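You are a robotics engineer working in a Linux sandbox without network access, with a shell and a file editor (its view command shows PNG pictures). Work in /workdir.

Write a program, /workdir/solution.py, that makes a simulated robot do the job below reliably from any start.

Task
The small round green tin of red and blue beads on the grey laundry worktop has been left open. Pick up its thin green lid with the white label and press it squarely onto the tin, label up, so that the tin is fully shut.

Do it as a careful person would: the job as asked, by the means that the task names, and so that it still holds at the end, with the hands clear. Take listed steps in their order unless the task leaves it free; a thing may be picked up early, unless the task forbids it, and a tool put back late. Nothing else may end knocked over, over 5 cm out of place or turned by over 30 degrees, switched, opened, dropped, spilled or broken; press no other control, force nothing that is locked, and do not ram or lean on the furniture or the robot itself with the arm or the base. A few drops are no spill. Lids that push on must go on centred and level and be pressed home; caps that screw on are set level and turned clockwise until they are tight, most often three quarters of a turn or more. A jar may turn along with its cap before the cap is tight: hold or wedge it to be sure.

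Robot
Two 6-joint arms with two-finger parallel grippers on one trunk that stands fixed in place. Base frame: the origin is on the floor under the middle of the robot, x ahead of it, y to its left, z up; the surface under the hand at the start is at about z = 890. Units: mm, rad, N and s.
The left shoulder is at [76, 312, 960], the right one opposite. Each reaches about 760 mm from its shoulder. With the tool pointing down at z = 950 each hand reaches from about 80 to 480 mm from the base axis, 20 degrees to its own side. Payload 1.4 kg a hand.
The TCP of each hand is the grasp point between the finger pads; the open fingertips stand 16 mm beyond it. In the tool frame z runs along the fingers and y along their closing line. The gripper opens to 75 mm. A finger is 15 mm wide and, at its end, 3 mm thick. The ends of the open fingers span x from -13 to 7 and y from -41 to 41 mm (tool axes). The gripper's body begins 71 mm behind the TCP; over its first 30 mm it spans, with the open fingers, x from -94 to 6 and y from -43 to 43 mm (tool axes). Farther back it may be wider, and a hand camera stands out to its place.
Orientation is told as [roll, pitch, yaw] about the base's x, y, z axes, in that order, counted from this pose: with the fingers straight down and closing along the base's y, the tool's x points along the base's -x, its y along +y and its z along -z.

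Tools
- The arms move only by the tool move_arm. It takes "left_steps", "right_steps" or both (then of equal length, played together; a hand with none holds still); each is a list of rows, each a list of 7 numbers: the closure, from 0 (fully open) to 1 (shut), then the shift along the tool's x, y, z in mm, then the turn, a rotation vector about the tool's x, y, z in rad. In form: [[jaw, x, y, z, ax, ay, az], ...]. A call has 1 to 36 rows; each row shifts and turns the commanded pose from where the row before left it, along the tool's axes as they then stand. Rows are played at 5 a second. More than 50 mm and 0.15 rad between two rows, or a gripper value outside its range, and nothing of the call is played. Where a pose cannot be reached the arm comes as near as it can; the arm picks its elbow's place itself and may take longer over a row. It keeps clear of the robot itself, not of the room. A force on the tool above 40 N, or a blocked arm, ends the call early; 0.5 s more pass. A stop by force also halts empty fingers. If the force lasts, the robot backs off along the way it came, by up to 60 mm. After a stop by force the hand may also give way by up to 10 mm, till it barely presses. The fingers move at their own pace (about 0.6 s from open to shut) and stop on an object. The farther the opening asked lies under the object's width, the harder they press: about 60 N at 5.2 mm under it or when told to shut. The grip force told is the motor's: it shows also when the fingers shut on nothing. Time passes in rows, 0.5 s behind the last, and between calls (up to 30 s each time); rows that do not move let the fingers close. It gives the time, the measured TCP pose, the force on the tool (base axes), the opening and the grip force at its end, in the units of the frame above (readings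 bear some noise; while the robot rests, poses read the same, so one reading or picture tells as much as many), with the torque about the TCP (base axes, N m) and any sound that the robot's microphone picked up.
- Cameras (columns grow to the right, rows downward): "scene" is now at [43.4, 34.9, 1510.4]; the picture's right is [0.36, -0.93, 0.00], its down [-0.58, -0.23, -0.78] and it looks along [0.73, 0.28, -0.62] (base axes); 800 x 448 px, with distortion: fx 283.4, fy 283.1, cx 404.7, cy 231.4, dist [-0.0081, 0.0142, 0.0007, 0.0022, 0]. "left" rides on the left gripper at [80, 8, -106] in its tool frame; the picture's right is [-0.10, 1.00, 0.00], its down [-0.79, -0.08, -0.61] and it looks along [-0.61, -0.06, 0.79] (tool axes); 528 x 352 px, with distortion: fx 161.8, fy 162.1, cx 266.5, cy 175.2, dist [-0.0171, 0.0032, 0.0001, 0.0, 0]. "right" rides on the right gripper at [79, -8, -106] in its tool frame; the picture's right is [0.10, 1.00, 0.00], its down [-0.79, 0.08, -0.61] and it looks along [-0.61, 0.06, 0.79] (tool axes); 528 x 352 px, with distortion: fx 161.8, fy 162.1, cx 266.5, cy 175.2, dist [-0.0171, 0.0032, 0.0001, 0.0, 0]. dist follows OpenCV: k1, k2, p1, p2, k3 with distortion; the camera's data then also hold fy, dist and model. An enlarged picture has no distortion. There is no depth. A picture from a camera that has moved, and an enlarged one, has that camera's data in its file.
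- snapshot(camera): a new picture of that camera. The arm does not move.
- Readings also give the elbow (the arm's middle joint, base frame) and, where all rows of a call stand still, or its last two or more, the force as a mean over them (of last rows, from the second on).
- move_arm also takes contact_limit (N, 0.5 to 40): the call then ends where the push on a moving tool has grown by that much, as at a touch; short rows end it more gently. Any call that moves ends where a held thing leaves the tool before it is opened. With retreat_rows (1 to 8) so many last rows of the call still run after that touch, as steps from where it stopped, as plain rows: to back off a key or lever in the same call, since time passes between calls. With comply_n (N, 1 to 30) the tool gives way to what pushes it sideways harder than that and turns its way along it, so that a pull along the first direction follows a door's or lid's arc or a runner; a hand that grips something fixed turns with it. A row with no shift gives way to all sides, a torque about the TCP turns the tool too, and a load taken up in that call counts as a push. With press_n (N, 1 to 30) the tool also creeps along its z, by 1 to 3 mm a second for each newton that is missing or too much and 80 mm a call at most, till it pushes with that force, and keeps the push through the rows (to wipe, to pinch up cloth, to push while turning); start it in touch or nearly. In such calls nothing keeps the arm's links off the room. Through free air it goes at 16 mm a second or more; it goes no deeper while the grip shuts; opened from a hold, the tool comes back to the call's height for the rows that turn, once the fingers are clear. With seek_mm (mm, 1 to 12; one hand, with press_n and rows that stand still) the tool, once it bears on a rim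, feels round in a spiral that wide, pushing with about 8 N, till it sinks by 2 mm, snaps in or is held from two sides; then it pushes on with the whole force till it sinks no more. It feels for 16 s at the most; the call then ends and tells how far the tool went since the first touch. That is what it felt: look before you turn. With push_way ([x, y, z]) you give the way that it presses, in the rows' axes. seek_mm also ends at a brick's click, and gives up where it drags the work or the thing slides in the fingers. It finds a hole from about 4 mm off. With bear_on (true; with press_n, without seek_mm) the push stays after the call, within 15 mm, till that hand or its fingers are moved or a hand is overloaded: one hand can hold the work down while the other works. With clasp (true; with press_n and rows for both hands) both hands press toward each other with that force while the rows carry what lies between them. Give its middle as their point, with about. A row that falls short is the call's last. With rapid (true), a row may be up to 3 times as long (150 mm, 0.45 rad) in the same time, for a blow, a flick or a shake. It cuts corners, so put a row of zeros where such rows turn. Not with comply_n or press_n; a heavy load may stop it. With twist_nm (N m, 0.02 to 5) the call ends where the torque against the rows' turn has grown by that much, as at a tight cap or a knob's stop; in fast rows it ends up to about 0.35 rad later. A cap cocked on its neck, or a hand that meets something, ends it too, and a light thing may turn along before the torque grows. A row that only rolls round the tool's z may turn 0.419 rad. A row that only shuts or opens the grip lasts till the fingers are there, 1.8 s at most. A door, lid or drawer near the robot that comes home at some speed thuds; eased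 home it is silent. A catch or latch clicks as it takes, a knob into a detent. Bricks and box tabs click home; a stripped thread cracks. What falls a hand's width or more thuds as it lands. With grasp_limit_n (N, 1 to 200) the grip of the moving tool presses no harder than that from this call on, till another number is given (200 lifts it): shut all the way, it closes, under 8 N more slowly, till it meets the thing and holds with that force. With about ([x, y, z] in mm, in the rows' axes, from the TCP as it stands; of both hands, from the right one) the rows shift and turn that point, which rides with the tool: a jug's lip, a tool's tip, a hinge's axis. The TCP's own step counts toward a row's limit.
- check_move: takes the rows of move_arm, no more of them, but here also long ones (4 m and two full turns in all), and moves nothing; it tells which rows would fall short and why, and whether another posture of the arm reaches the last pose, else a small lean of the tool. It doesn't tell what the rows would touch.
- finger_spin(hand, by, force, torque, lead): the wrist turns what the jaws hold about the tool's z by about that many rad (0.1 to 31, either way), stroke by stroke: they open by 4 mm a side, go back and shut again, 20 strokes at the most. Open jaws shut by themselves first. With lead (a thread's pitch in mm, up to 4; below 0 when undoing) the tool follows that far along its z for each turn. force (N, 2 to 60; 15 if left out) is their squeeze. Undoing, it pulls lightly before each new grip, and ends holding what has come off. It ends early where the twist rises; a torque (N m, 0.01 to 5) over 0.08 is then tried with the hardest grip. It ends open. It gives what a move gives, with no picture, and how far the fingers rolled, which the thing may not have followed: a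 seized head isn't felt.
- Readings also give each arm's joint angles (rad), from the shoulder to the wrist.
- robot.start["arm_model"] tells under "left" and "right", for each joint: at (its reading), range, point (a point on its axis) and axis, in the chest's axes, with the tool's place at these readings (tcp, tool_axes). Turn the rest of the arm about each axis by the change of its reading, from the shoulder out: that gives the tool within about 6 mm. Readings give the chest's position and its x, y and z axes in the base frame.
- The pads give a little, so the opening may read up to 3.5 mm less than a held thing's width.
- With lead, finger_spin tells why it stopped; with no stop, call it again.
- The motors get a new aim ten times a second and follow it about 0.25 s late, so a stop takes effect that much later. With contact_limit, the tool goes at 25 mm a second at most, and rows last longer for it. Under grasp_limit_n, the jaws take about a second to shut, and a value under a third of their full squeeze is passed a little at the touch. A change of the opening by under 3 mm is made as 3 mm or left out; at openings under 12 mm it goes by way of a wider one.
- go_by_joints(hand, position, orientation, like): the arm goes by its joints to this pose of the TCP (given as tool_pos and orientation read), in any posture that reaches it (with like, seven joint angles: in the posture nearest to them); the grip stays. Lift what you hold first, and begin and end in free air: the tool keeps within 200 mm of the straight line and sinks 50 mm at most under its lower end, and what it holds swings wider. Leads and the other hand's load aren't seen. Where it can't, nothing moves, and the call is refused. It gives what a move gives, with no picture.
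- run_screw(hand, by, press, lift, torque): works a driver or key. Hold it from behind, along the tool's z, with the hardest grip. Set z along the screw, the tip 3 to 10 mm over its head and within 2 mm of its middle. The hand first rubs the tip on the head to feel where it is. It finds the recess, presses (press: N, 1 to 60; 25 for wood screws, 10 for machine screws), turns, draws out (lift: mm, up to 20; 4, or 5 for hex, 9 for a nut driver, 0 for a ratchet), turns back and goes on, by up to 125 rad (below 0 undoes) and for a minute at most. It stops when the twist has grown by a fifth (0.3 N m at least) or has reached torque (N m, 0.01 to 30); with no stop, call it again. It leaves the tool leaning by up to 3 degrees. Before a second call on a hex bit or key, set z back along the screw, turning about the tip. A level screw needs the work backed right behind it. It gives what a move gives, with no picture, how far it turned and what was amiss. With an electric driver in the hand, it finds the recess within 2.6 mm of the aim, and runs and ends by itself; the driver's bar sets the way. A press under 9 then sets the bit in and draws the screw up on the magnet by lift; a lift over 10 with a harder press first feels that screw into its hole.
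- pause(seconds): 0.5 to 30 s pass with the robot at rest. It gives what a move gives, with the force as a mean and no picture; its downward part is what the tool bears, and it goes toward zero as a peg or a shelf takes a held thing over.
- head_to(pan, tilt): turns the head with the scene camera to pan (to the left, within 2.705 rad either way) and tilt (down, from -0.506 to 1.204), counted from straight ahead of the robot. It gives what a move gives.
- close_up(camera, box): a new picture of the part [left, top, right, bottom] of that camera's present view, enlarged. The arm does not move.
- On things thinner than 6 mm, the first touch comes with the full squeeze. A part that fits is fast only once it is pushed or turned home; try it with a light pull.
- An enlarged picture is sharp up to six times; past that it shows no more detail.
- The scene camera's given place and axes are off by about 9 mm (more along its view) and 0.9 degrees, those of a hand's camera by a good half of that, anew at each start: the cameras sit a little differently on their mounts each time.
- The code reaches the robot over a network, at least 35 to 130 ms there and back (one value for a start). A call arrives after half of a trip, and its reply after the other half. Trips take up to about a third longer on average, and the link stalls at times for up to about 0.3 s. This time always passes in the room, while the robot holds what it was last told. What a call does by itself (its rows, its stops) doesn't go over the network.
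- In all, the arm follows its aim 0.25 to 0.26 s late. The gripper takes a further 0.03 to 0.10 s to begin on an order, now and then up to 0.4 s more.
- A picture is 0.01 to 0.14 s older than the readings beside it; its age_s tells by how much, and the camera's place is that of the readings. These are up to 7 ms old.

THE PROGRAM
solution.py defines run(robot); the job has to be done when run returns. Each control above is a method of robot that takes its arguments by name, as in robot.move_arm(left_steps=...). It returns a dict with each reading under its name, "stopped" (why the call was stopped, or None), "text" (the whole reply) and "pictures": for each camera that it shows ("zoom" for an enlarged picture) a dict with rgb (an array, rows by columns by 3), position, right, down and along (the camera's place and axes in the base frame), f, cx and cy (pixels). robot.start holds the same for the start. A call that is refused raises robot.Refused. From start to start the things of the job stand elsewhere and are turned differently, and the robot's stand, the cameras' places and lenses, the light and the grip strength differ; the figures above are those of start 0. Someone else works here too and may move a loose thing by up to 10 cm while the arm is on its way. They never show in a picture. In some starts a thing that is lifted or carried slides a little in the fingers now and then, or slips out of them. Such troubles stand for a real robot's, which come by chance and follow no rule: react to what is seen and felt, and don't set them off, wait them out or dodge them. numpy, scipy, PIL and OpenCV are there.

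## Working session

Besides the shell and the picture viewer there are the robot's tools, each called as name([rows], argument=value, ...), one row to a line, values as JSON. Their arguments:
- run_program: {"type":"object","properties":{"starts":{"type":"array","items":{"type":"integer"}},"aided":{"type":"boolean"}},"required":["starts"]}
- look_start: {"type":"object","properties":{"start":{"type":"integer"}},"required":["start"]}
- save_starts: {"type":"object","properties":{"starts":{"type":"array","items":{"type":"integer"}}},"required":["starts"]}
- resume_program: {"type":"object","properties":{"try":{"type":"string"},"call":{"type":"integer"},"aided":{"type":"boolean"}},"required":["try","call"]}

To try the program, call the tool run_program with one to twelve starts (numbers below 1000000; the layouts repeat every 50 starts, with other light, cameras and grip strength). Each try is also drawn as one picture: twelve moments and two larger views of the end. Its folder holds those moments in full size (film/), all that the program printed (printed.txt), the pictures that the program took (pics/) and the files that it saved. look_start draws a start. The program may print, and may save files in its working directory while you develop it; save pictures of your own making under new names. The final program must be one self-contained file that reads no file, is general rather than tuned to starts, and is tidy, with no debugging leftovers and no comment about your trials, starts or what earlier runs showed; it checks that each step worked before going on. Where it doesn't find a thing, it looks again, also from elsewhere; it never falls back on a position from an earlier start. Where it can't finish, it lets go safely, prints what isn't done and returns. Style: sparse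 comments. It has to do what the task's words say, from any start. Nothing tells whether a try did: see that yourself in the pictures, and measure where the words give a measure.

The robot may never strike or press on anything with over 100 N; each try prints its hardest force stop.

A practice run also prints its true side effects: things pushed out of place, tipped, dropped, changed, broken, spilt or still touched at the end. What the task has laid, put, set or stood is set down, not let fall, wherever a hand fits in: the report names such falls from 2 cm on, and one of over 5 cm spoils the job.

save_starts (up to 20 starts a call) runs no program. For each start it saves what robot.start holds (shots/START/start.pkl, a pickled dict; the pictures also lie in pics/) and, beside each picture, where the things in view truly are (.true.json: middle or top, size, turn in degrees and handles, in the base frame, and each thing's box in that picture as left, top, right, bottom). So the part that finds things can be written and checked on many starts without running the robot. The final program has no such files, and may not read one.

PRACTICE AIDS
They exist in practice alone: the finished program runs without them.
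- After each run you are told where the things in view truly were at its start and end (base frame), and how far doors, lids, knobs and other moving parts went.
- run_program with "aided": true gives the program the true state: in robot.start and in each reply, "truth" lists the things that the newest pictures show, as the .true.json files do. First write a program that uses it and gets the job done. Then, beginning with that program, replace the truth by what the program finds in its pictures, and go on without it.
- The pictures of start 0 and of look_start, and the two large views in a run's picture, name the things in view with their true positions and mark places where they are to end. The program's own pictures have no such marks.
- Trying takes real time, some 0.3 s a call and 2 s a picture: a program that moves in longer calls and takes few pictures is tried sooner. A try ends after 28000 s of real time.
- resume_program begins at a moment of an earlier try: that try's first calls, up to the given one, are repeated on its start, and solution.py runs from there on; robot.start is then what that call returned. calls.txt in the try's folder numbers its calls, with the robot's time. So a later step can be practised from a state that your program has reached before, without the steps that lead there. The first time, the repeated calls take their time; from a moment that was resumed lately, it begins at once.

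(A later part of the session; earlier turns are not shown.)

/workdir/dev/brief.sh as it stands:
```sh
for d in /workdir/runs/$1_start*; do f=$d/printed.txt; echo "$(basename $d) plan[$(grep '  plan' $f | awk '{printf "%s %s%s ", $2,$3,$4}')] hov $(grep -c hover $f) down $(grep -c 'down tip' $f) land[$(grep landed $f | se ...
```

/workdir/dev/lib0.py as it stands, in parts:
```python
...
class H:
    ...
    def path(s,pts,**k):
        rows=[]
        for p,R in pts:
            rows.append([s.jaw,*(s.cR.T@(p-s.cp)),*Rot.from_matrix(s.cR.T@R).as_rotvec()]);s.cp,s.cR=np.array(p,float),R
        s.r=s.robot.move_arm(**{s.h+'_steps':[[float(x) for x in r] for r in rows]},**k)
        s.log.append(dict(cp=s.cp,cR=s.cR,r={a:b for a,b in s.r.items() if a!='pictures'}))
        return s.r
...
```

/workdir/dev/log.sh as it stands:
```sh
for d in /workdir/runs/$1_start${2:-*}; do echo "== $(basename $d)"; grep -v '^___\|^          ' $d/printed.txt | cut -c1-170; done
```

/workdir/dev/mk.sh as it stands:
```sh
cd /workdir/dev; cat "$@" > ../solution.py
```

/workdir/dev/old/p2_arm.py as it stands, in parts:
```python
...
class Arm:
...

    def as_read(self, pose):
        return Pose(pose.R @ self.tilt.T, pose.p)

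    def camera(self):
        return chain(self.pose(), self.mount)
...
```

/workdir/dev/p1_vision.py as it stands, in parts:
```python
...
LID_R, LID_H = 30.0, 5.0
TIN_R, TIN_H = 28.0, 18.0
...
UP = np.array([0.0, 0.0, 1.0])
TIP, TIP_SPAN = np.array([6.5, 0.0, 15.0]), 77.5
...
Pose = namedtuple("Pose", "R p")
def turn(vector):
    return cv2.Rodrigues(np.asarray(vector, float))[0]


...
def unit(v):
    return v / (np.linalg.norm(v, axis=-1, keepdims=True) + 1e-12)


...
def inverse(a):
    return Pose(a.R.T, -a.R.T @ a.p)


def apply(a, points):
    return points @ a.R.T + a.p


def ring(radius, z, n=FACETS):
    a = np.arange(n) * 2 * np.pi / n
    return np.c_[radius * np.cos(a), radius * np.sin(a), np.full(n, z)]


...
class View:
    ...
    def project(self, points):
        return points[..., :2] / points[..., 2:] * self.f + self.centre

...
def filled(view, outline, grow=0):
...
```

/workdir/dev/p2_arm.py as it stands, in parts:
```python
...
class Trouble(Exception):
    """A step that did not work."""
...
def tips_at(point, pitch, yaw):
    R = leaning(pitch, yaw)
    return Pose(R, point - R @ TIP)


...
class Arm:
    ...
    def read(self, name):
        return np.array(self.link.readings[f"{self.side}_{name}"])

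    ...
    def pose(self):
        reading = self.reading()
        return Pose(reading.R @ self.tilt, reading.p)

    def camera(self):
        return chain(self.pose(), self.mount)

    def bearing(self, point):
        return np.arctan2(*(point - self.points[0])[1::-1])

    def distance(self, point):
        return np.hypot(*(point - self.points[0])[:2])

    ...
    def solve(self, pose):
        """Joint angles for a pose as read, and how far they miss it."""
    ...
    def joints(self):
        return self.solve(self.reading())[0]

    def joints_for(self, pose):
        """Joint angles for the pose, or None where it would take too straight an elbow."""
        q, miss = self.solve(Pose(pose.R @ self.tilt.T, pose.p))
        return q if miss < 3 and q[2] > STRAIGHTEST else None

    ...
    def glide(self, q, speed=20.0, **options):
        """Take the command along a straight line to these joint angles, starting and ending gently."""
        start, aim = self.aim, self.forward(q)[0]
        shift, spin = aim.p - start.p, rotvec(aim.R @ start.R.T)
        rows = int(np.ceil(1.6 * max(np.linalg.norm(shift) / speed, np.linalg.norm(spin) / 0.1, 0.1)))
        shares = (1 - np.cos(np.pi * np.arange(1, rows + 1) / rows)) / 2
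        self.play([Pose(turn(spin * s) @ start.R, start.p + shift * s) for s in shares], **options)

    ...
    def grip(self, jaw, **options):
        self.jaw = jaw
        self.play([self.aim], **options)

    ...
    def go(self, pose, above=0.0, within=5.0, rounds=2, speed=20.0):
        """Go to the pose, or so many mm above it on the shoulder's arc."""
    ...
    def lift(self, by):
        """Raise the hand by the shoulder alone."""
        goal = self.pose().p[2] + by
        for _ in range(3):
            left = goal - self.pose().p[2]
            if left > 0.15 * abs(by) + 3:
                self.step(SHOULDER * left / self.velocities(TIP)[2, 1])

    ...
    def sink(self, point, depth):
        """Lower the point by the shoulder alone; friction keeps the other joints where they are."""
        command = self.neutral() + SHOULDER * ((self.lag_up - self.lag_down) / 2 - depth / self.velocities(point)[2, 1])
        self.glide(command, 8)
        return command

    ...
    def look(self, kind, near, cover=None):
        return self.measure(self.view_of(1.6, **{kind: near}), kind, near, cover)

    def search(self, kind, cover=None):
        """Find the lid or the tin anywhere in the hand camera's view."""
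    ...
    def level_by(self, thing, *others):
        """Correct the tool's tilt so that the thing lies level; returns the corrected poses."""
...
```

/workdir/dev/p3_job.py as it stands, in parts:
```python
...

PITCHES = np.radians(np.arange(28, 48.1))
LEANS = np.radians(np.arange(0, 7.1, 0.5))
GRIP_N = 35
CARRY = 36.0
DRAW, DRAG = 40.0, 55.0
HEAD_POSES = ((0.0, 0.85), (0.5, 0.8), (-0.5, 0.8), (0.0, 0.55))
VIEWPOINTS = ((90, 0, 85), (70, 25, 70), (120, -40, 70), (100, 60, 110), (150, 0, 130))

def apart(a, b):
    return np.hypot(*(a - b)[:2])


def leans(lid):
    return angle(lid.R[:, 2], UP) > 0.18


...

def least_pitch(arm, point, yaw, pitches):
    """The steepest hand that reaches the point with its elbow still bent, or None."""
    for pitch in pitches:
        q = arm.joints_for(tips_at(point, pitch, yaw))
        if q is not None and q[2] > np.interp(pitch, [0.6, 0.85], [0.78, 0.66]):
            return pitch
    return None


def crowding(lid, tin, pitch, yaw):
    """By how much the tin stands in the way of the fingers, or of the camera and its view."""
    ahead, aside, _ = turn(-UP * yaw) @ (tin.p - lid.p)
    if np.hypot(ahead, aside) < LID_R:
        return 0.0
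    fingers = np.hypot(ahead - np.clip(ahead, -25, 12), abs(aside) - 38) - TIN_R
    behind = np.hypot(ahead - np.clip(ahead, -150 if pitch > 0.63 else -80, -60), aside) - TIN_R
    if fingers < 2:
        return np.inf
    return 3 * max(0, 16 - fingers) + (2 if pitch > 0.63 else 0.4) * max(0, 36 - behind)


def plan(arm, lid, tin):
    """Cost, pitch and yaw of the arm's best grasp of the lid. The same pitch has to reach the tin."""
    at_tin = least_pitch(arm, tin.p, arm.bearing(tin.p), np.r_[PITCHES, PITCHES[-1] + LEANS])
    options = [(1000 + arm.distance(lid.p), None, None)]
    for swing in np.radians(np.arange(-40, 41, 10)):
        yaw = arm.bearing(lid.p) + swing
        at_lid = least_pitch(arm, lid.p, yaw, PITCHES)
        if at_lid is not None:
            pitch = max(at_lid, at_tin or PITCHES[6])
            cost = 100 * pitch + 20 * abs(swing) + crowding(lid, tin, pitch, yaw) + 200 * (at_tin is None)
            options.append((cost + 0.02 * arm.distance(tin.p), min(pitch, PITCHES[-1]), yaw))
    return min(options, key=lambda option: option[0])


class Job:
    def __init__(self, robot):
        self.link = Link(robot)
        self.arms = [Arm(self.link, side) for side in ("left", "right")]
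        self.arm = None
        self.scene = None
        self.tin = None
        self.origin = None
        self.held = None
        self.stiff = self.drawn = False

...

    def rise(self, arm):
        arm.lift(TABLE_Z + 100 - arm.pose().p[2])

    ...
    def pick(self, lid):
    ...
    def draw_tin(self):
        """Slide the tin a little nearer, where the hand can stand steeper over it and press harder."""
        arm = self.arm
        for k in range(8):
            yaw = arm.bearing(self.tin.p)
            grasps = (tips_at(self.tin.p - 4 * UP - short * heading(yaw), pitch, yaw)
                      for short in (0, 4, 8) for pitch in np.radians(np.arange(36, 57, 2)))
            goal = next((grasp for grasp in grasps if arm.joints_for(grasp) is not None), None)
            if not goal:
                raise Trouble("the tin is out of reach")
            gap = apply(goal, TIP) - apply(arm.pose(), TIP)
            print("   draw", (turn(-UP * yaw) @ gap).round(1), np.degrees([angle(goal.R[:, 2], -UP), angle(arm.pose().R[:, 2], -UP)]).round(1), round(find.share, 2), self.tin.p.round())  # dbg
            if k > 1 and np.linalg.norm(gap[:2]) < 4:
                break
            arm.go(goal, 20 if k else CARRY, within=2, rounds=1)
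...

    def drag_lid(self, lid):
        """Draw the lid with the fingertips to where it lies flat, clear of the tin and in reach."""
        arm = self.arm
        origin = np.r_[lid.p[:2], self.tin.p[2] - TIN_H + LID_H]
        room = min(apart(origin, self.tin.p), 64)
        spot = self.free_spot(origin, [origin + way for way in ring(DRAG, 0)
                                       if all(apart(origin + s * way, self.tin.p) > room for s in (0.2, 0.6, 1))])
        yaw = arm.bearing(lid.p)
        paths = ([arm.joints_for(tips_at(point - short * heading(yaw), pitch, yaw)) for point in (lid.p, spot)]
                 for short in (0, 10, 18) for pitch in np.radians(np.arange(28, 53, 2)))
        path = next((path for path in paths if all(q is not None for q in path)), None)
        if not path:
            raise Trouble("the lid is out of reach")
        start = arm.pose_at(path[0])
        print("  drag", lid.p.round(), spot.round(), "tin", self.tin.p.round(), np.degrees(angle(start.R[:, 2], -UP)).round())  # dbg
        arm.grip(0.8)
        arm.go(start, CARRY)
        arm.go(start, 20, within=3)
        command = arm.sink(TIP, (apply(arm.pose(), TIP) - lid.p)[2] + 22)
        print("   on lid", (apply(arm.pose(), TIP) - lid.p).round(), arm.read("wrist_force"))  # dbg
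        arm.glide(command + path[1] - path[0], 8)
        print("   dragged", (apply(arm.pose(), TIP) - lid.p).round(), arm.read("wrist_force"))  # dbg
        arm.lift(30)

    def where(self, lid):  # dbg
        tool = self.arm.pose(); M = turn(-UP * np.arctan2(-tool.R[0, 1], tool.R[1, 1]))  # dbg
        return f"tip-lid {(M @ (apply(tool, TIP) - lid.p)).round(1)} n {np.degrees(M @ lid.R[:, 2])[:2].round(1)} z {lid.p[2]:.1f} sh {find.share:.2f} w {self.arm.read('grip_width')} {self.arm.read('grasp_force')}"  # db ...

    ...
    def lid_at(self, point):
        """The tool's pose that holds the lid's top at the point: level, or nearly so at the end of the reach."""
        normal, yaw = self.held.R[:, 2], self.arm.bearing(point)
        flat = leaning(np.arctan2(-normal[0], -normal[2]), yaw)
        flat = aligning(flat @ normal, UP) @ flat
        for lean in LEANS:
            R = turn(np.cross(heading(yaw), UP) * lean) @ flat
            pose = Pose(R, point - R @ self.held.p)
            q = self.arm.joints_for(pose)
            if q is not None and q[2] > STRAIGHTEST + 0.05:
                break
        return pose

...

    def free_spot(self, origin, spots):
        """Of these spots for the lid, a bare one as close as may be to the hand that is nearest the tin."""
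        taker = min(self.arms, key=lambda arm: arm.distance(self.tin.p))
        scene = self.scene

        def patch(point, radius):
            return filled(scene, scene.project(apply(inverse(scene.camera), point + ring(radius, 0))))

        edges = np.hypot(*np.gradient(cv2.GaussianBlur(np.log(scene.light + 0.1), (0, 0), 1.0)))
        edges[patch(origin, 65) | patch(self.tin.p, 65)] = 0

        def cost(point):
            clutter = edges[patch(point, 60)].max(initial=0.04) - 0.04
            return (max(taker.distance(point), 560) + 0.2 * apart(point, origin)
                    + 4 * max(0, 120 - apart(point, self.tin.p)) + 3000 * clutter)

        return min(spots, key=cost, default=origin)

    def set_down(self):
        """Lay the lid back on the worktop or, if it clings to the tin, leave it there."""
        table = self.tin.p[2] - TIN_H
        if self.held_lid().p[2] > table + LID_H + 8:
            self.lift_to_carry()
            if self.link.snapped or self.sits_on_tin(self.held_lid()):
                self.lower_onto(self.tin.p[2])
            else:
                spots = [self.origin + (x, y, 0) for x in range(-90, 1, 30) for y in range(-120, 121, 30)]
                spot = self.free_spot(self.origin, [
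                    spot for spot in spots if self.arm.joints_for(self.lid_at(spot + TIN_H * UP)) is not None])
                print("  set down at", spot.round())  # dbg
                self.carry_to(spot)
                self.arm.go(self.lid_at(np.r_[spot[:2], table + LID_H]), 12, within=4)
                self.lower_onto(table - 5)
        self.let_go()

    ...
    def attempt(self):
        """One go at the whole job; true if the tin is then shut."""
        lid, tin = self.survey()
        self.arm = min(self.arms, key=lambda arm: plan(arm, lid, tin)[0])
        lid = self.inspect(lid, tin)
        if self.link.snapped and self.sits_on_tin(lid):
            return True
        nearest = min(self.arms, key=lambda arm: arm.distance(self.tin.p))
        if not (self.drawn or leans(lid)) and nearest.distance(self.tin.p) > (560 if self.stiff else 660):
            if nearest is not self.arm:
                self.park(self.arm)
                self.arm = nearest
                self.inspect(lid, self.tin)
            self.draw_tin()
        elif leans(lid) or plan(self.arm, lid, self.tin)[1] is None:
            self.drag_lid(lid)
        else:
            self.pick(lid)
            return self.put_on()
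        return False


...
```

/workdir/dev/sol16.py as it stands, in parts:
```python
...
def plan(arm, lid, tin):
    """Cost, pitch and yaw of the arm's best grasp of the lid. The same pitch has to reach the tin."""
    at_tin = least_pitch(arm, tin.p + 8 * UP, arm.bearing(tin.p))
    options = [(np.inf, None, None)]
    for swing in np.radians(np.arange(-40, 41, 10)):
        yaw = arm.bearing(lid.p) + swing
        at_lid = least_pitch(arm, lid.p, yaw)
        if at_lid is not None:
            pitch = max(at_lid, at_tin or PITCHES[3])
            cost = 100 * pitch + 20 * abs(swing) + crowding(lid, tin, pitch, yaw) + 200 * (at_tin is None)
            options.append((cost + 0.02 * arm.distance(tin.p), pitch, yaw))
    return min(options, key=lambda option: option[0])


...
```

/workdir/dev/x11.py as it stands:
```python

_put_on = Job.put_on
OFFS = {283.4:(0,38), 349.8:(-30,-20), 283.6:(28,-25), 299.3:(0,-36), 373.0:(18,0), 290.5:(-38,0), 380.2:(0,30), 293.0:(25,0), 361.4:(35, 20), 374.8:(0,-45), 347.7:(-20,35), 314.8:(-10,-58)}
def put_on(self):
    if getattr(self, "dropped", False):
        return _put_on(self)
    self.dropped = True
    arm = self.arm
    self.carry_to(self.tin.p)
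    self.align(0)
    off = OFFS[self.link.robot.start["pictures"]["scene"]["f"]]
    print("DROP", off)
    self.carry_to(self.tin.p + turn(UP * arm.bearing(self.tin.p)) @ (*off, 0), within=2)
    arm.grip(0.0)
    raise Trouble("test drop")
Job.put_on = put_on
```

run_program(starts=[4,6,8,9,0,3], aided=true)

```text
start 4: the program ran to its end; ended at 279 s after 168 calls; force stops 0; side effects: none; picture: runs/038_start4/film.png
truly, at the start (base frame, mm): small notions tin middle [628.0, 6.0, 899.0], turned 97.0 degrees; thimble middle [517.0, -200.0, 900.0], turned 90.0 degrees; sock middle [547.0, 395.0, 895.0], its own corners (two of the hem, then the upper outer ends) [[699.0, 513.0, 899.0], [497.0, 470.0, 892.0], [432.0, 232.0, 893.0], [511.0, 218.0, 894.0]], the middle of its top edge [576.0, 438.0, 892.0], 100% lying open; laundry capsule middle [795.0, -183.0, 898.0], turned 151.0 degrees; laundry capsule middle [793.0, -122.0, 899.0], turned 131.0 degrees; washing machine program dial middle [296.0, -95.0, 776.0], turned to -0.0 degrees (shut 0.0, open 315.0); notions tin lid middle [470.0, 70.0, 892.0], turned 90.0 degrees; laundry capsule middle [800.0, -57.0, 898.0], turned 111.0 degrees; laundry capsule middle [793.0, 0.0, 899.0], turned 90.0 degrees
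truly, at the end (base frame, mm): small notions tin middle [628.0, 6.0, 899.0], turned 97.0 degrees; thimble middle [517.0, -200.0, 900.0], turned 90.0 degrees; washing machine start button middle [304.0, -355.0, 760.0], slid to -0.0 (shut 0.0, open 2.0); washing machine power button middle [304.0, -250.0, 760.0], slid to -0.0 (shut 0.0, open 2.0); sock middle [547.0, 395.0, 895.0], its own corners (two of the hem, then the upper outer ends) [[699.0, 513.0, 899.0], [497.0, 470.0, 892.0], [432.0, 232.0, 893.0], [511.0, 218.0, 894.0]], the middle of its top edge [576.0, 438.0, 892.0], 100% lying open; washing machine program dial middle [296.0, -95.0, 776.0], turned to -0.0 degrees (shut 0.0, open 315.0)
truly, parts that move: washing machine program dial turns from 0 (shut) to 315 (open) degrees: -0 at the start, -0 to -0 on the way, -0 at the end; washing machine power button slides from 0 (shut) to 2 (open) mm: -0 at the start, -0 to -0 on the way, -0 at the end; washing machine start button slides from 0 (shut) to 2 (open) mm: -0 at the start, -0 to -0 on the way, -0 at the end; washing machine soap drawer slides from 0 (shut) to 200 (open) mm: 0 at the start, 0 to 0 on the way, 0 at the end; washer water valve turns from 0 (shut) to 90 (open) degrees: 0 at the start, 0 to 0 on the way, 0 at the end
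: the lid could not be pressed home on the tin.
                                                                                                                                                                                                                                                                                                                                                                                                                                                                                                                                                                                                                                                                                                                                                                                                                                                                                                                                                                                                                                                                                                                                                                                                                                                                                                                                                                                                                                                                                                                                                                                                                                                                                                                                                                                                                                                                                                                                                                                                                                                                                                                                                                                                                                                                                                                                                                                                                                                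                                                                                                  .

start 6: the program ran to its end; ended at 466 s after 275 calls; force stops 0; side effects: none; picture: runs/038_start6/film.png
truly, at the start (base frame, mm): small notions tin middle [649.0, 17.0, 899.0], turned 102.0 degrees; washing machine power button middle [354.0, -300.0, 760.0], slid to -0.0 (shut 0.0, open 2.0); washing machine start button middle [354.0, -405.0, 760.0], slid to -0.0 (shut 0.0, open 2.0); washing machine program dial middle [346.0, -145.0, 776.0], turned to -0.0 degrees (shut 0.0, open 315.0); thimble middle [567.0, -250.0, 900.0], turned 90.0 degrees; sock middle [597.0, 345.0, 895.0], its own corners (two of the hem, then the upper outer ends) [[749.0, 463.0, 899.0], [547.0, 420.0, 892.0], [482.0, 182.0, 893.0], [561.0, 168.0, 894.0]], the middle of its top edge [626.0, 388.0, 892.0], 100% lying open; washing machine soap drawer middle [437.0, 36.0, 770.0], slid to 0.0 (shut 0.0, open 200.0); notions tin lid middle [520.0, 20.0, 892.0], turned 90.0 degrees; right laundry door middle [377.0, 425.0, 476.0], turned to 0.0 degrees (shut 0.0, open 90.0)
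truly, at the end (base frame, mm): small notions tin middle [645.0, 15.0, 899.0], turned 105.0 degrees; washing machine power button middle [354.0, -300.0, 760.0], slid to -0.0 (shut 0.0, open 2.0); washing machine start button middle [354.0, -405.0, 760.0], slid to -0.0 (shut 0.0, open 2.0); washing machine program dial middle [346.0, -145.0, 776.0], turned to -0.0 degrees (shut 0.0, open 315.0); thimble middle [567.0, -250.0, 900.0], turned 90.0 degrees; sock middle [597.0, 345.0, 895.0], its own corners (two of the hem, then the upper outer ends) [[749.0, 463.0, 899.0], [547.0, 420.0, 892.0], [482.0, 182.0, 893.0], [561.0, 168.0, 894.0]], the middle of its top edge [626.0, 388.0, 892.0], 100% lying open; washing machine soap drawer middle [437.0, 36.0, 770.0], slid to 0.0 (shut 0.0, open 200.0); notions tin lid middle [676.0, 67.0, 892.0], turned 77.0 degrees
truly, parts that move: washing machine power button slides from 0 (shut) to 2 (open) mm: -0 at the start, -0 to -0 on the way, -0 at the end; washing machine start button slides from 0 (shut) to 2 (open) mm: -0 at the start, -0 to -0 on the way, -0 at the end; washing machine program dial turns from 0 (shut) to 315 (open) degrees: -0 at the start, -0 to -0 on the way, -0 at the end; washing machine soap drawer slides from 0 (shut) to 200 (open) mm: 0 at the start, 0 to 0 on the way, 0 at the end; right laundry door turns from 0 (shut) to 90 (open) degrees: 0 at the start, 0 to 0 on the way, 0 at the end; washer water valve turns from 0 (shut) to 90 (open) degrees: 0 at the start, 0 to 0 on the way, 0 at the end
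: the lid could not be pressed home on the tin.
                                                                                                                                                                                                                                                                                                                                                                                                                                                                                                                                                                                                                                                                                                                                                                                                                                                                                                                                                                                                                                                                                                                                                                                                                                                                                                                                                                                                                                                                                                                                                                                                                                                                                                                                                                                                                                                                                                                                                                                                                                                                                                                                                                                                                                                                                                                                                                                                                                                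                                                                                                  .

start 8: the program ran to its end; ended at 474 s after 320 calls; force stops 0; side effects: none; picture: runs/038_start8/film.png
truly, at the start (base frame, mm): small notions tin middle [604.0, 41.0, 899.0], turned 58.0 degrees; washing machine start button middle [354.0, -355.0, 760.0], slid to -0.0 (shut 0.0, open 2.0); washing machine power button middle [354.0, -250.0, 760.0], slid to -0.0 (shut 0.0, open 2.0); washing machine program dial middle [346.0, -95.0, 776.0], turned to -0.0 degrees (shut 0.0, open 315.0); washing machine soap drawer middle [437.0, 86.0, 770.0], slid to 0.0 (shut 0.0, open 200.0); thimble middle [567.0, -200.0, 900.0], turned 90.0 degrees; sock middle [597.0, 395.0, 895.0], its own corners (two of the hem, then the upper outer ends) [[749.0, 513.0, 899.0], [547.0, 470.0, 892.0], [482.0, 232.0, 893.0], [561.0, 218.0, 894.0]], the middle of its top edge [626.0, 438.0, 892.0], 100% lying open; notions tin lid middle [520.0, 70.0, 892.0], turned 90.0 degrees; right laundry door middle [377.0, 475.0, 476.0], turned to 0.0 degrees (shut 0.0, open 90.0)
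truly, at the end (base frame, mm): small notions tin middle [554.0, -10.0, 899.0], turned 58.0 degrees; sock middle [597.0, 395.0, 895.0], its own corners (two of the hem, then the upper outer ends) [[749.0, 513.0, 899.0], [547.0, 470.0, 892.0], [482.0, 232.0, 893.0], [561.0, 218.0, 894.0]], the middle of its top edge [626.0, 438.0, 892.0], 100% lying open; thimble middle [567.0, -200.0, 900.0], turned 90.0 degrees; washing machine start button middle [354.0, -355.0, 760.0], slid to -0.0 (shut 0.0, open 2.0); washing machine power button middle [354.0, -250.0, 760.0], slid to -0.0 (shut 0.0, open 2.0); washing machine program dial middle [346.0, -95.0, 776.0], turned to -0.0 degrees (shut 0.0, open 315.0); washing machine soap drawer middle [437.0, 86.0, 770.0], slid to 0.0 (shut 0.0, open 200.0); notions tin lid middle [613.0, -14.0, 892.0], turned 110.0 degrees
truly, parts that move: washing machine start button slides from 0 (shut) to 2 (open) mm: -0 at the start, -0 to -0 on the way, -0 at the end; washing machine power button slides from 0 (shut) to 2 (open) mm: -0 at the start, -0 to -0 on the way, -0 at the end; washing machine program dial turns from 0 (shut) to 315 (open) degrees: -0 at the start, -0 to -0 on the way, -0 at the end; washing machine soap drawer slides from 0 (shut) to 200 (open) mm: 0 at the start, 0 to 0 on the way, 0 at the end; right laundry door turns from 0 (shut) to 90 (open) degrees: 0 at the start, 0 to 0 on the way, 0 at the end; washer water valve turns from 0 (shut) to 90 (open) degrees: 0 at the start, 0 to 0 on the way, 0 at the end
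: the lid could not be pressed home on the tin.
                                                                                                                                                                                                                                                                                                                                                                                                                                                                                                                                                                                                                                                                                                                                                                                                                                                                                                                                                                                                                                                                                                                                                                                                                                                                                                                                                                                                                                                                                                                                                                                                                                                                                                                                                                                                                                                                                                                                                                                                                                                                                                                                                                                                                                                                                                                                                                                                                                                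                                                                                                  .

start 9: the program ran to its end; ended at 151 s after 143 calls; force stops 0; side effects: none; picture: runs/038_start9/film.png
truly, at the start (base frame, mm): small notions tin middle [515.0, 1.0, 899.0], turned -136.0 degrees; thimble middle [517.0, -200.0, 900.0], turned 90.0 degrees; sock middle [547.0, 395.0, 895.0], its own corners (two of the hem, then the upper outer ends) [[699.0, 513.0, 899.0], [497.0, 470.0, 892.0], [432.0, 232.0, 893.0], [511.0, 218.0, 894.0]], the middle of its top edge [576.0, 438.0, 892.0], 100% lying open; notions tin lid middle [470.0, 70.0, 892.0], turned 90.0 degrees; washing machine power button middle [304.0, -250.0, 760.0], slid to -0.0 (shut 0.0, open 2.0); washing machine start button middle [304.0, -355.0, 760.0], slid to -0.0 (shut 0.0, open 2.0); laundry capsule middle [795.0, -183.0, 898.0], turned 151.0 degrees; washing machine soap drawer middle [387.0, 86.0, 770.0], slid to 0.0 (shut 0.0, open 200.0); laundry capsule middle [793.0, -122.0, 899.0], turned 131.0 degrees; washing machine program dial middle [296.0, -95.0, 776.0], turned to -0.0 degrees (shut 0.0, open 315.0); laundry capsule middle [800.0, -57.0, 898.0], turned 111.0 degrees; laundry capsule middle [793.0, 0.0, 899.0], turned 90.0 degrees
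truly, at the end (base frame, mm): small notions tin middle [518.0, 3.0, 899.0], turned -136.0 degrees; sock middle [547.0, 395.0, 895.0], its own corners (two of the hem, then the upper outer ends) [[699.0, 513.0, 899.0], [497.0, 470.0, 892.0], [432.0, 232.0, 893.0], [511.0, 218.0, 894.0]], the middle of its top edge [576.0, 438.0, 892.0], 100% lying open; thimble middle [517.0, -200.0, 900.0], turned 90.0 degrees; washing machine start button middle [304.0, -355.0, 760.0], slid to -0.0 (shut 0.0, open 2.0); washing machine power button middle [304.0, -250.0, 760.0], slid to -0.0 (shut 0.0, open 2.0); washing machine program dial middle [296.0, -95.0, 776.0], turned to -0.0 degrees (shut 0.0, open 315.0); washing machine soap drawer middle [387.0, 86.0, 770.0], slid to 0.0 (shut 0.0, open 200.0); notions tin lid middle [518.0, 3.0, 911.0], turned 79.0 degrees
truly, parts that move: washing machine power button slides from 0 (shut) to 2 (open) mm: -0 at the start, -0 to -0 on the way, -0 at the end; washing machine start button slides from 0 (shut) to 2 (open) mm: -0 at the start, -0 to -0 on the way, -0 at the end; washing machine soap drawer slides from 0 (shut) to 200 (open) mm: 0 at the start, 0 to 0 on the way, 0 at the end; washing machine program dial turns from 0 (shut) to 315 (open) degrees: -0 at the start, -0 to -0 on the way, -0 at the end; washer water valve turns from 0 (shut) to 90 (open) degrees: 0 at the start, 0 to 0 on the way, 0 at the end
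5
The lid has snapped home and the tin is shut.
                                                                                                                                                                                                                                                                                                                                                                                                                                                                                                                                                                                                                                                                                                                                                                                                                                                                                                                                                                                                                                                                                                                                                                                                                                                                                                                                                                                                                                                                                                                                                                                                                                                                                                                                                                                                                                                                                                                                                                                                                                                                                                                                                                                                                                                                                                                                                                                                                                                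                                                                                                  .

start 0: the program ran to its end; ended at 130 s after 135 calls; force stops 0; side effects: none; picture: runs/038_start0/film.png
truly, at the start (base frame, mm): small notions tin middle [566.0, 90.0, 899.0], turned 16.0 degrees; thimble middle [517.0, -200.0, 900.0], turned 90.0 degrees; sock middle [547.0, 395.0, 895.0], its own corners (two of the hem, then the upper outer ends) [[699.0, 513.0, 899.0], [497.0, 470.0, 892.0], [432.0, 232.0, 893.0], [511.0, 218.0, 894.0]], the middle of its top edge [576.0, 438.0, 892.0], 100% lying open; laundry capsule middle [795.0, -183.0, 898.0], turned 151.0 degrees; laundry capsule middle [793.0, -122.0, 899.0], turned 131.0 degrees; washing machine program dial middle [296.0, -95.0, 776.0], turned to -0.0 degrees (shut 0.0, open 315.0); notions tin lid middle [470.0, 70.0, 892.0], turned 90.0 degrees; laundry capsule middle [800.0, -57.0, 898.0], turned 111.0 degrees; laundry capsule middle [793.0, 0.0, 899.0], turned 90.0 degrees
truly, at the end (base frame, mm): small notions tin middle [645.0, 115.0, 899.0], turned 18.0 degrees; thimble middle [517.0, -200.0, 900.0], turned 90.0 degrees; sock middle [547.0, 395.0, 895.0], its own corners (two of the hem, then the upper outer ends) [[699.0, 513.0, 899.0], [497.0, 470.0, 892.0], [432.0, 232.0, 893.0], [511.0, 218.0, 894.0]], the middle of its top edge [576.0, 438.0, 892.0], 100% lying open; washing machine power button middle [304.0, -250.0, 760.0], slid to -0.0 (shut 0.0, open 2.0); washing machine start button middle [304.0, -355.0, 760.0], slid to -0.0 (shut 0.0, open 2.0); laundry capsule middle [795.0, -183.0, 898.0], turned 151.0 degrees; laundry capsule middle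 [793.0, -122.0, 899.0], turned 131.0 degrees; washing machine soap drawer middle [387.0, 86.0, 770.0], slid to 0.0 (shut 0.0, open 200.0); washing machine program dial middle [296.0, -95.0, 776.0], turned to -0.0 degrees (shut 0.0, open 315.0); notions tin lid middle [645.0, 115.0, 911.0], turned 104.0 degrees; laundry capsule middle [800.0, -57.0, 898.0], turned 111.0 degrees; laundry capsule middle [793.0, 0.0, 899.0], turned 90.0 degrees
truly, parts that move: washing machine program dial turns from 0 (shut) to 315 (open) degrees: -0 at the start, -0 to -0 on the way, -0 at the end; washing machine power button slides from 0 (shut) to 2 (open) mm: -0 at the start, -0 to -0 on the way, -0 at the end; washing machine start button slides from 0 (shut) to 2 (open) mm: -0 at the start, -0 to -0 on the way, -0 at the end; washing machine soap drawer slides from 0 (shut) to 200 (open) mm: 0 at the start, 0 to 0 on the way, 0 at the end; washer water valve turns from 0 (shut) to 90 (open) degrees: 0 at the start, 0 to 0 on the way, 0 at the end
1
The lid has snapped home and the tin is shut.
                                                                                                                                                                                                                                                                                                                                                                                                                                                                                                                                                                                                                                                                                                                                                                                                                                                                                                                                                                                                                                                                                                                                                                                                                                                                                                                                              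                                                                                                                                                                                                                                                                                                                                                                                                                                                                                                                                                                                                                                                                                                                                                                                                                                                                                                                                                                                                                                                                                                                                                                                                    .

start 3: the program ran to its end; ended at 360 s after 281 calls; force stops 0; side effects: none; picture: runs/038_start3/film.png
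truly, at the start (base frame, mm): small notions tin middle [454.0, -51.0, 899.0], turned -153.0 degrees; thimble middle [517.0, -200.0, 900.0], turned 90.0 degrees; sock middle [547.0, 395.0, 895.0], its own corners (two of the hem, then the upper outer ends) [[699.0, 513.0, 899.0], [497.0, 470.0, 892.0], [432.0, 232.0, 893.0], [511.0, 218.0, 894.0]], the middle of its top edge [576.0, 438.0, 892.0], 100% lying open; notions tin lid middle [470.0, 70.0, 892.0], turned 90.0 degrees; washing machine power button middle [304.0, -250.0, 760.0], slid to -0.0 (shut 0.0, open 2.0); washing machine start button middle [304.0, -355.0, 760.0], slid to -0.0 (shut 0.0, open 2.0); washing machine soap drawer middle [387.0, 86.0, 770.0], slid to 0.0 (shut 0.0, open 200.0); laundry capsule middle [795.0, -183.0, 898.0], turned 151.0 degrees; laundry capsule middle [793.0, -122.0, 899.0], turned 131.0 degrees; washing machine program dial middle [296.0, -95.0, 776.0], turned to -0.0 degrees (shut 0.0, open 315.0); laundry capsule middle [800.0, -57.0, 898.0], turned 111.0 degrees; laundry capsule middle [793.0, 0.0, 899.0], turned 90.0 degrees
truly, at the end (base frame, mm): small notions tin middle [453.0, -50.0, 899.0], turned -153.0 degrees; sock middle [547.0, 395.0, 895.0], its own corners (two of the hem, then the upper outer ends) [[699.0, 513.0, 899.0], [497.0, 470.0, 892.0], [432.0, 232.0, 893.0], [511.0, 218.0, 894.0]], the middle of its top edge [576.0, 438.0, 892.0], 100% lying open; thimble middle [517.0, -200.0, 900.0], turned 90.0 degrees; washing machine start button middle [304.0, -355.0, 760.0], slid to -0.0 (shut 0.0, open 2.0); washing machine power button middle [304.0, -250.0, 760.0], slid to -0.0 (shut 0.0, open 2.0); notions tin lid middle [479.0, -85.0,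 904.0], turned 72.0 degrees; washing machine program dial middle [296.0, -95.0, 776.0], turned to -0.0 degrees (shut 0.0, open 315.0); washing machine soap drawer middle [387.0, 86.0, 770.0], slid to 0.0 (shut 0.0, open 200.0)
truly, parts that move: washing machine power button slides from 0 (shut) to 2 (open) mm: -0 at the start, -0 to -0 on the way, -0 at the end; washing machine start button slides from 0 (shut) to 2 (open) mm: -0 at the start, -0 to -0 on the way, -0 at the end; washing machine soap drawer slides from 0 (shut) to 200 (open) mm: 0 at the start, 0 to 0 on the way, 0 at the end; washing machine program dial turns from 0 (shut) to 315 (open) degrees: -0 at the start, -0 to -0 on the way, -0 at the end; washer water valve turns from 0 (shut) to 90 (open) degrees: 0 at the start, 0 to 0 on the way, 0 at the end
: the lid could not be pressed home on the tin.
                                                                                                                                                                                                                                                                                                                                                                                                                                                                                                                                                                                                                                                                                                                                                                                                                                                                                                                                                                                                                                                                                                                                                                                                                                                                                                                                                                                                                                                                                                                                                                        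                                                                                                                                                                                                                                                                                                                                                                                                                                                                                                                                                                                                                                                                                                                                                                                                                                                                                                                                                                          .
```

```bash
cd /workdir/dev; for s in 4 6 8 3 9; do echo == $s; sh log.sh 038 $s | sed -n '/DROP/,$p' | grep -v hover | head -17 | cut -c1-120; done
```

```text
== 4
DROP (18, 0)
Starting over: test drop.
  scene tin [602. -14. 908.] 0.0 0.68
  scene lid [637.  -5. 895.] 1.0 0.95
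  drag [648.  15. 912.] [648.  70. 894.] tin [631.   6. 907.] 52.0
   on lid [-7. -2.  2.] [-7.5 -3.7  1.6]
   dragged [ -6.  52. -16.] [-6.6 -4.3  1.1]
  scene tin [602. -14. 908.] 1.0 0.82
  scene lid [628.  19. 907.] 24.0 0.93
Starting over: the lid is out of reach.
  scene tin [602. -14. 908.] 1.0 0.81
  scene lid [628.  19. 907.] 24.0 0.93
Starting over: the lid is out of reach.
  scene tin [602. -14. 908.] 1.0 0.81
  scene lid [628.  19. 907.] 24.0 0.93
Starting over: the lid is out of reach.
  scene tin [602. -14. 908.] 1.0 0.81
== 6
DROP (0, 30)
Starting over: test drop.
  scene lid [658.  72. 905.] 20.0 0.92
  scene tin [637.  25. 908.] 0.0 0.88
  drag [662.  46. 906.] [662. 101. 897.] tin [639.   0. 910.] 44.0
   on lid [12. -2. -0.] [-10.7   4.9   1. ]
   dragged [19. 44. -1.] [ 5.5 -2.5  4.8]
  scene lid [657.  80. 895.] 1.0 0.9
  scene tin [633.  23. 908.] 0.0 0.93
  drag [664.  56. 898.] [664. 111. 898.] tin [636.   2. 911.] 44.0
   on lid [12. -5.  9.] [-13.5   5.4   1.4]
   dragged [17. 48.  7.] [ 6.8 -2.3  4.6]
  scene lid [661.  78. 895.] 1.0 0.86
  scene tin [633.  23. 908.] 0.0 0.94
  drag [668.  53. 898.] [668. 108. 898.] tin [637.   1. 911.] 44.0
   on lid [10. -5.  8.] [-3.8  1.7  3.1]
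   dragged [15. 47.  6.] [-1.2 -0.7  3.9]
== 8
DROP (35, 20)
Starting over: test drop.
  scene lid [639. -22. 896.] 1.0 0.68
  scene tin [576. -17. 909.] 1.0 0.91
  mount [ 0.2 -1.3  1.7]
  mount [ 0.2 -1.4  1.7]
  plan right [ 43. -10.] lid [613.  -8. 894.] tin [553.  -6. 907.]
   down tip-lid [ 0.2 -0.3  1.8] n [0.1 0. ] z 894.8 sh 0.47 w 67.1 0.2 F [-5.1 -3.9 -0.1]
Starting over: the lid is not between the fingers.
  scene lid [639. -22. 896.] 1.0 0.69
  scene tin [576. -17. 909.] 1.0 0.92
  plan right [ 43. -10.] lid [611.  -9. 894.] tin [552.  -6. 907.]
   down tip-lid [2.8 1.2 1.1] n [ 0.1 -0.1] z 895.5 sh 0.43 w 67.1 0.1 F [0.6 1.7 1.3]
Starting over: the lid is not between the fingers.
  scene lid [639. -22. 896.] 1.0 0.68
  scene tin [576. -17. 909.] 1.0 0.91
  plan right [ 43. -10.] lid [612.  -9. 894.] tin [553.  -7. 907.]
== 3
DROP (0, -36)
Starting over: test drop.
  scene tin [449. -50. 908.] 0.0 0.89
  scene lid [480. -90. 906.] 21.0 0.94
  mount [-1.  -2.1  0.7]
  mount [-1.  -2.   0.6]
  drag [ 485. -103.  915.] [ 538. -120.  902.] tin [454. -62. 915.] 44.0
   on lid [ 6. -7. -4.] [ 2.  -0.4  2.2]
   dragged [ 42. -19. -15.] [-9.4  5.9  3.6]
  scene tin [449. -50. 908.] 0.0 0.91
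  scene lid [481. -91. 906.] 21.0 0.94
  drag [ 484. -107.  914.] [ 536. -124.  903.] tin [451. -65. 916.] 44.0
   on lid [ 6. -5. -4.] [-0.1 -0.2  1.4]
   dragged [ 43. -20. -14.] [-8.3  6.2  3.7]
  scene tin [449. -50. 908.] 0.0 0.91
  scene lid [480. -90. 906.] 21.0 0.94
  drag [ 483. -106.  914.] [ 535. -123.  903.] tin [451. -65. 916.] 44.0
== 9
DROP (0, -45)
Starting over: test drop.
  scene tin [503.   9. 909.] 1.0 0.8
  scene lid [473. -37. 905.] 19.0 0.88
  mount [-1.3 -3.4  0.4]
  mount None
  mount [-1.3 -3.4  0.4]
  drag [486. -41. 906.] [454. -86. 897.] tin [515.   7. 910.] 28.0
   on lid [-1. -1. -0.] [-6.4 -4.2  5.7]
   dragged [-16. -27.  -9.] [3.3 2.6 5.6]
  scene tin [504.  10. 909.] 1.0 0.88
  scene lid [465. -53. 895.] 1.0 0.86
  plan right [28.  0.] lid [477. -56. 896.] tin [514.  10. 908.]
   down tip-lid [ 0.3 -0.9 -0.5] n [-0.   0.1] z 896.6 sh 0.91 w 67.1 0.0 F [-2.1 -1.1  0.2]
   down tip-lid [-0.8 -0.9 -3.1] n [ 0. -0.] z 896.8 sh 0.93 w 67.1 0.0 F [-3.4 -1.5  0.7]
   down tip-lid [-0.1 -0.9 -3.3] n [0.1 0. ] z 896.7 sh 0.92 w 67.1 0.1 F [-0.6  0.4  3.2]
   down tip-lid [-0.2 -0.9 -3.6] n [ 0.1 -0. ] z 896.4 sh 0.93 w 67.1 0.0 F [-4.3 -2.7  1.3]
```

```bash
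cd /workdir/dev; python - <<'E'
s=open('p3_job.py').read()
def rep(a,b):
    global s
    assert s.count(a)==1,(a,s.count(a))
    s=s.replace(a,b)
rep(s[s.index("    def drag_lid"):s.index("    def where(self")],'''    def shove_lid(self, lid):
        """Push the lid past the tin with shut fingers, to where it lies flat and free."""
        arm = self.arm
        origin = np.r_[lid.p[:2], self.tin.p[2] - TIN_H]
        yaw, away = arm.bearing(origin), unit((origin - self.tin.p) * [1, 1, 0])
        cost = self.spot_cost(origin)
        for way in sorted((turn(UP * swing) @ away for swing in (1.4, -1.4)), key=lambda way: cost(origin + 60 * way)):
            ends = [origin - 58 * way, origin + 28 * way]
            pitch = least_pitch(arm, max(ends, key=arm.distance), yaw, pitches(28, 52))
            if pitch is not None:
                break
        else:
            raise Trouble("the lid is out of reach")
        print("  shove", lid.p.round(), way.round(2), "tin", self.tin.p.round(), np.degrees(pitch).round())  # dbg
        arm.go(tips_at(ends[0], pitch - 0.04, yaw), CARRY + 10)
        tin = arm.look("tin", self.tin, lid) or arm.search("tin")
        if tin and apart(tin.p, self.tin.p) < 25:
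            print("   tin shift", (tin.p - self.tin.p).round())  # dbg
            ends += arm.level_by(tin)[0].p - self.tin.p
        arm.grip(0.9)
        arm.go(tips_at(ends[0], pitch, yaw), 25, within=3)
        start = arm.joints()
        command = arm.sink(TIP, apply(arm.pose(), TIP)[2] - ends[0][2] + 8)
        print("   beside lid", (apply(arm.pose(), TIP) - ends[0]).round(), arm.read("wrist_force"))  # dbg
        end = arm.joints_for(tips_at(ends[1], pitch, yaw))
        if end is not None:
            arm.glide(command + end - start, 8)
        print("   shoved", (apply(arm.pose(), TIP) - ends[1]).round(), arm.read("wrist_force"))  # dbg
        arm.lift(30)

''')
rep('''        start = arm.joints()
        command = arm.sink(TIP, apply(arm.pose(), TIP)[2] - ends[0][2] + 8)
''','''        command = arm.sink(TIP, apply(arm.pose(), TIP)[2] - ends[0][2] + 8)
''')
rep('''        end = arm.joints_for(tips_at(ends[1], pitch, yaw))
        if end is not None:
            arm.glide(command + end - start, 8)
''','''        start, end = (arm.solve(arm.as_read(tips_at(point, pitch, yaw)))[0] for point in ends)
        arm.glide(command + end - start, 8)
''')
rep("ends = [origin - 58 * way, origin + 28 * way]","ends = origin + np.outer([-58, 28], way)")
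rep(s[s.index("    def free_spot"):s.index("    def set_down")],'''    def spot_cost(self, origin):
        """Rates spots for the lid: bare ones are best, close to the hand that is nearest the tin."""
        taker, scene = self.nearest_arm(), self.scene

        def patch(point, radius):
            return filled(scene, scene.project(apply(inverse(scene.camera), point + ring(radius, 0))))

        edges = np.hypot(*np.gradient(cv2.GaussianBlur(np.log(scene.light + 0.1), (0, 0), 1.0)))
        edges[patch(origin, 65) | patch(self.tin.p, 65)] = 0
        return lambda spot: (max(taker.distance(spot), 560) + 0.2 * apart(spot, origin)
                             + 4 * max(0, 120 - apart(spot, self.tin.p))
                             + 3000 * edges[patch(spot, 60)].max(initial=0.04))

''')
rep('''                spot = self.free_spot(self.origin, [
                    spot for spot in spots if self.arm.joints_for(self.lid_at(spot + TIN_H * UP)) is not None])
''','''                spots = [spot for spot in spots if self.arm.joints_for(self.lid_at(spot + TIN_H * UP)) is not None]
                spot = min(spots, key=self.spot_cost(self.origin), default=self.origin)
''')
rep('''    def rise(self, arm):''','''    def nearest_arm(self):
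        return min(self.arms, key=lambda arm: arm.distance(self.tin.p))

    def rise(self, arm):''')
rep("        nearest = min(self.arms, key=lambda arm: arm.distance(self.tin.p))\n","        nearest = self.nearest_arm()\n")
rep('''        elif leans(lid) or plan(self.arm, lid, self.tin)[1] is None:
            self.drag_lid(lid)
        else:
            self.pick(lid)
''','''        elif leans(lid) or LID_R < apart(lid.p, self.tin.p) < (90 if self.fumbled else 66):
            self.fumbled = False
            self.shove_lid(lid)
        else:
            self.fumbled = True
            self.pick(lid)
            self.fumbled = False
''')
rep("self.stiff = self.drawn = False","self.stiff = self.drawn = self.fumbled = False")
rep("DRAW, DRAG = 40.0, 55.0\n","DRAW = 40.0\n")
rep("PITCHES = np.radians(np.arange(28, 48.1))\n","")
rep('''def apart(a, b):''','''def pitches(first, last, step=1):
    return np.radians(np.arange(first, last + 0.1, step))


def apart(a, b):''')
rep('''def least_pitch(arm, point, yaw, pitches):
    """The steepest hand that reaches the point with its elbow still bent, or None."""
    for pitch in pitches:
        q = arm.joints_for(tips_at(point, pitch, yaw))
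        if q is not None and q[2] > np.interp(pitch, [0.6, 0.85], [0.78, 0.66]):''','''def least_pitch(arm, point, yaw, most=52):
    """The steepest hand that reaches the point with its elbow still bent, or None."""
    for pitch in pitches(28, most):
        q = arm.joints_for(tips_at(point, pitch, yaw))
        if q is not None and q[2] > np.interp(pitch, [0.6, 0.85, 0.91], [0.78, 0.66, 0.6]):''')
rep("yaw, pitches(28, 52))","yaw)")
rep("np.r_[PITCHES, PITCHES[-1] + LEANS])","55)")
rep("least_pitch(arm, lid.p, yaw, PITCHES)","least_pitch(arm, lid.p, yaw)")
rep("at_tin or PITCHES[6])","at_tin or 0.6)")
rep("min(pitch, PITCHES[-1]), yaw))","min(pitch, max(at_lid, 0.84)), yaw))")
rep("for pitch in np.radians(np.arange(36, 57, 2)))","for pitch in pitches(36, 56, 2))")
rep("LEANS = np.radians(np.arange(0, 7.1, 0.5))\n","")
rep("for lean in LEANS:","for lean in pitches(0, 7, 0.5):")
rep('''    if fingers < 2:
        return np.inf
''','')
open('p3_job.py','w').write(s)
s=open('p2_arm.py').read()
rep('''        q, miss = self.solve(Pose(pose.R @ self.tilt.T, pose.p))
''','''        q, miss = self.solve(self.as_read(pose))
''')
rep('''    def camera(self):''','''    def as_read(self, pose):
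        return Pose(pose.R @ self.tilt.T, pose.p)

    def camera(self):''')
open('p2_arm.py','w').write(s)
E
grep -n 'PITCHES\|LEANS' p3_job.py; sh mk.sh p1_vision.py p2_arm.py p3_job.py x11.py; sed -i "s/  drag /  shove /" brief.sh; python -c "import sys;sys.path.insert(0,'/workdir');import solution"
```

```text
(no output)
```

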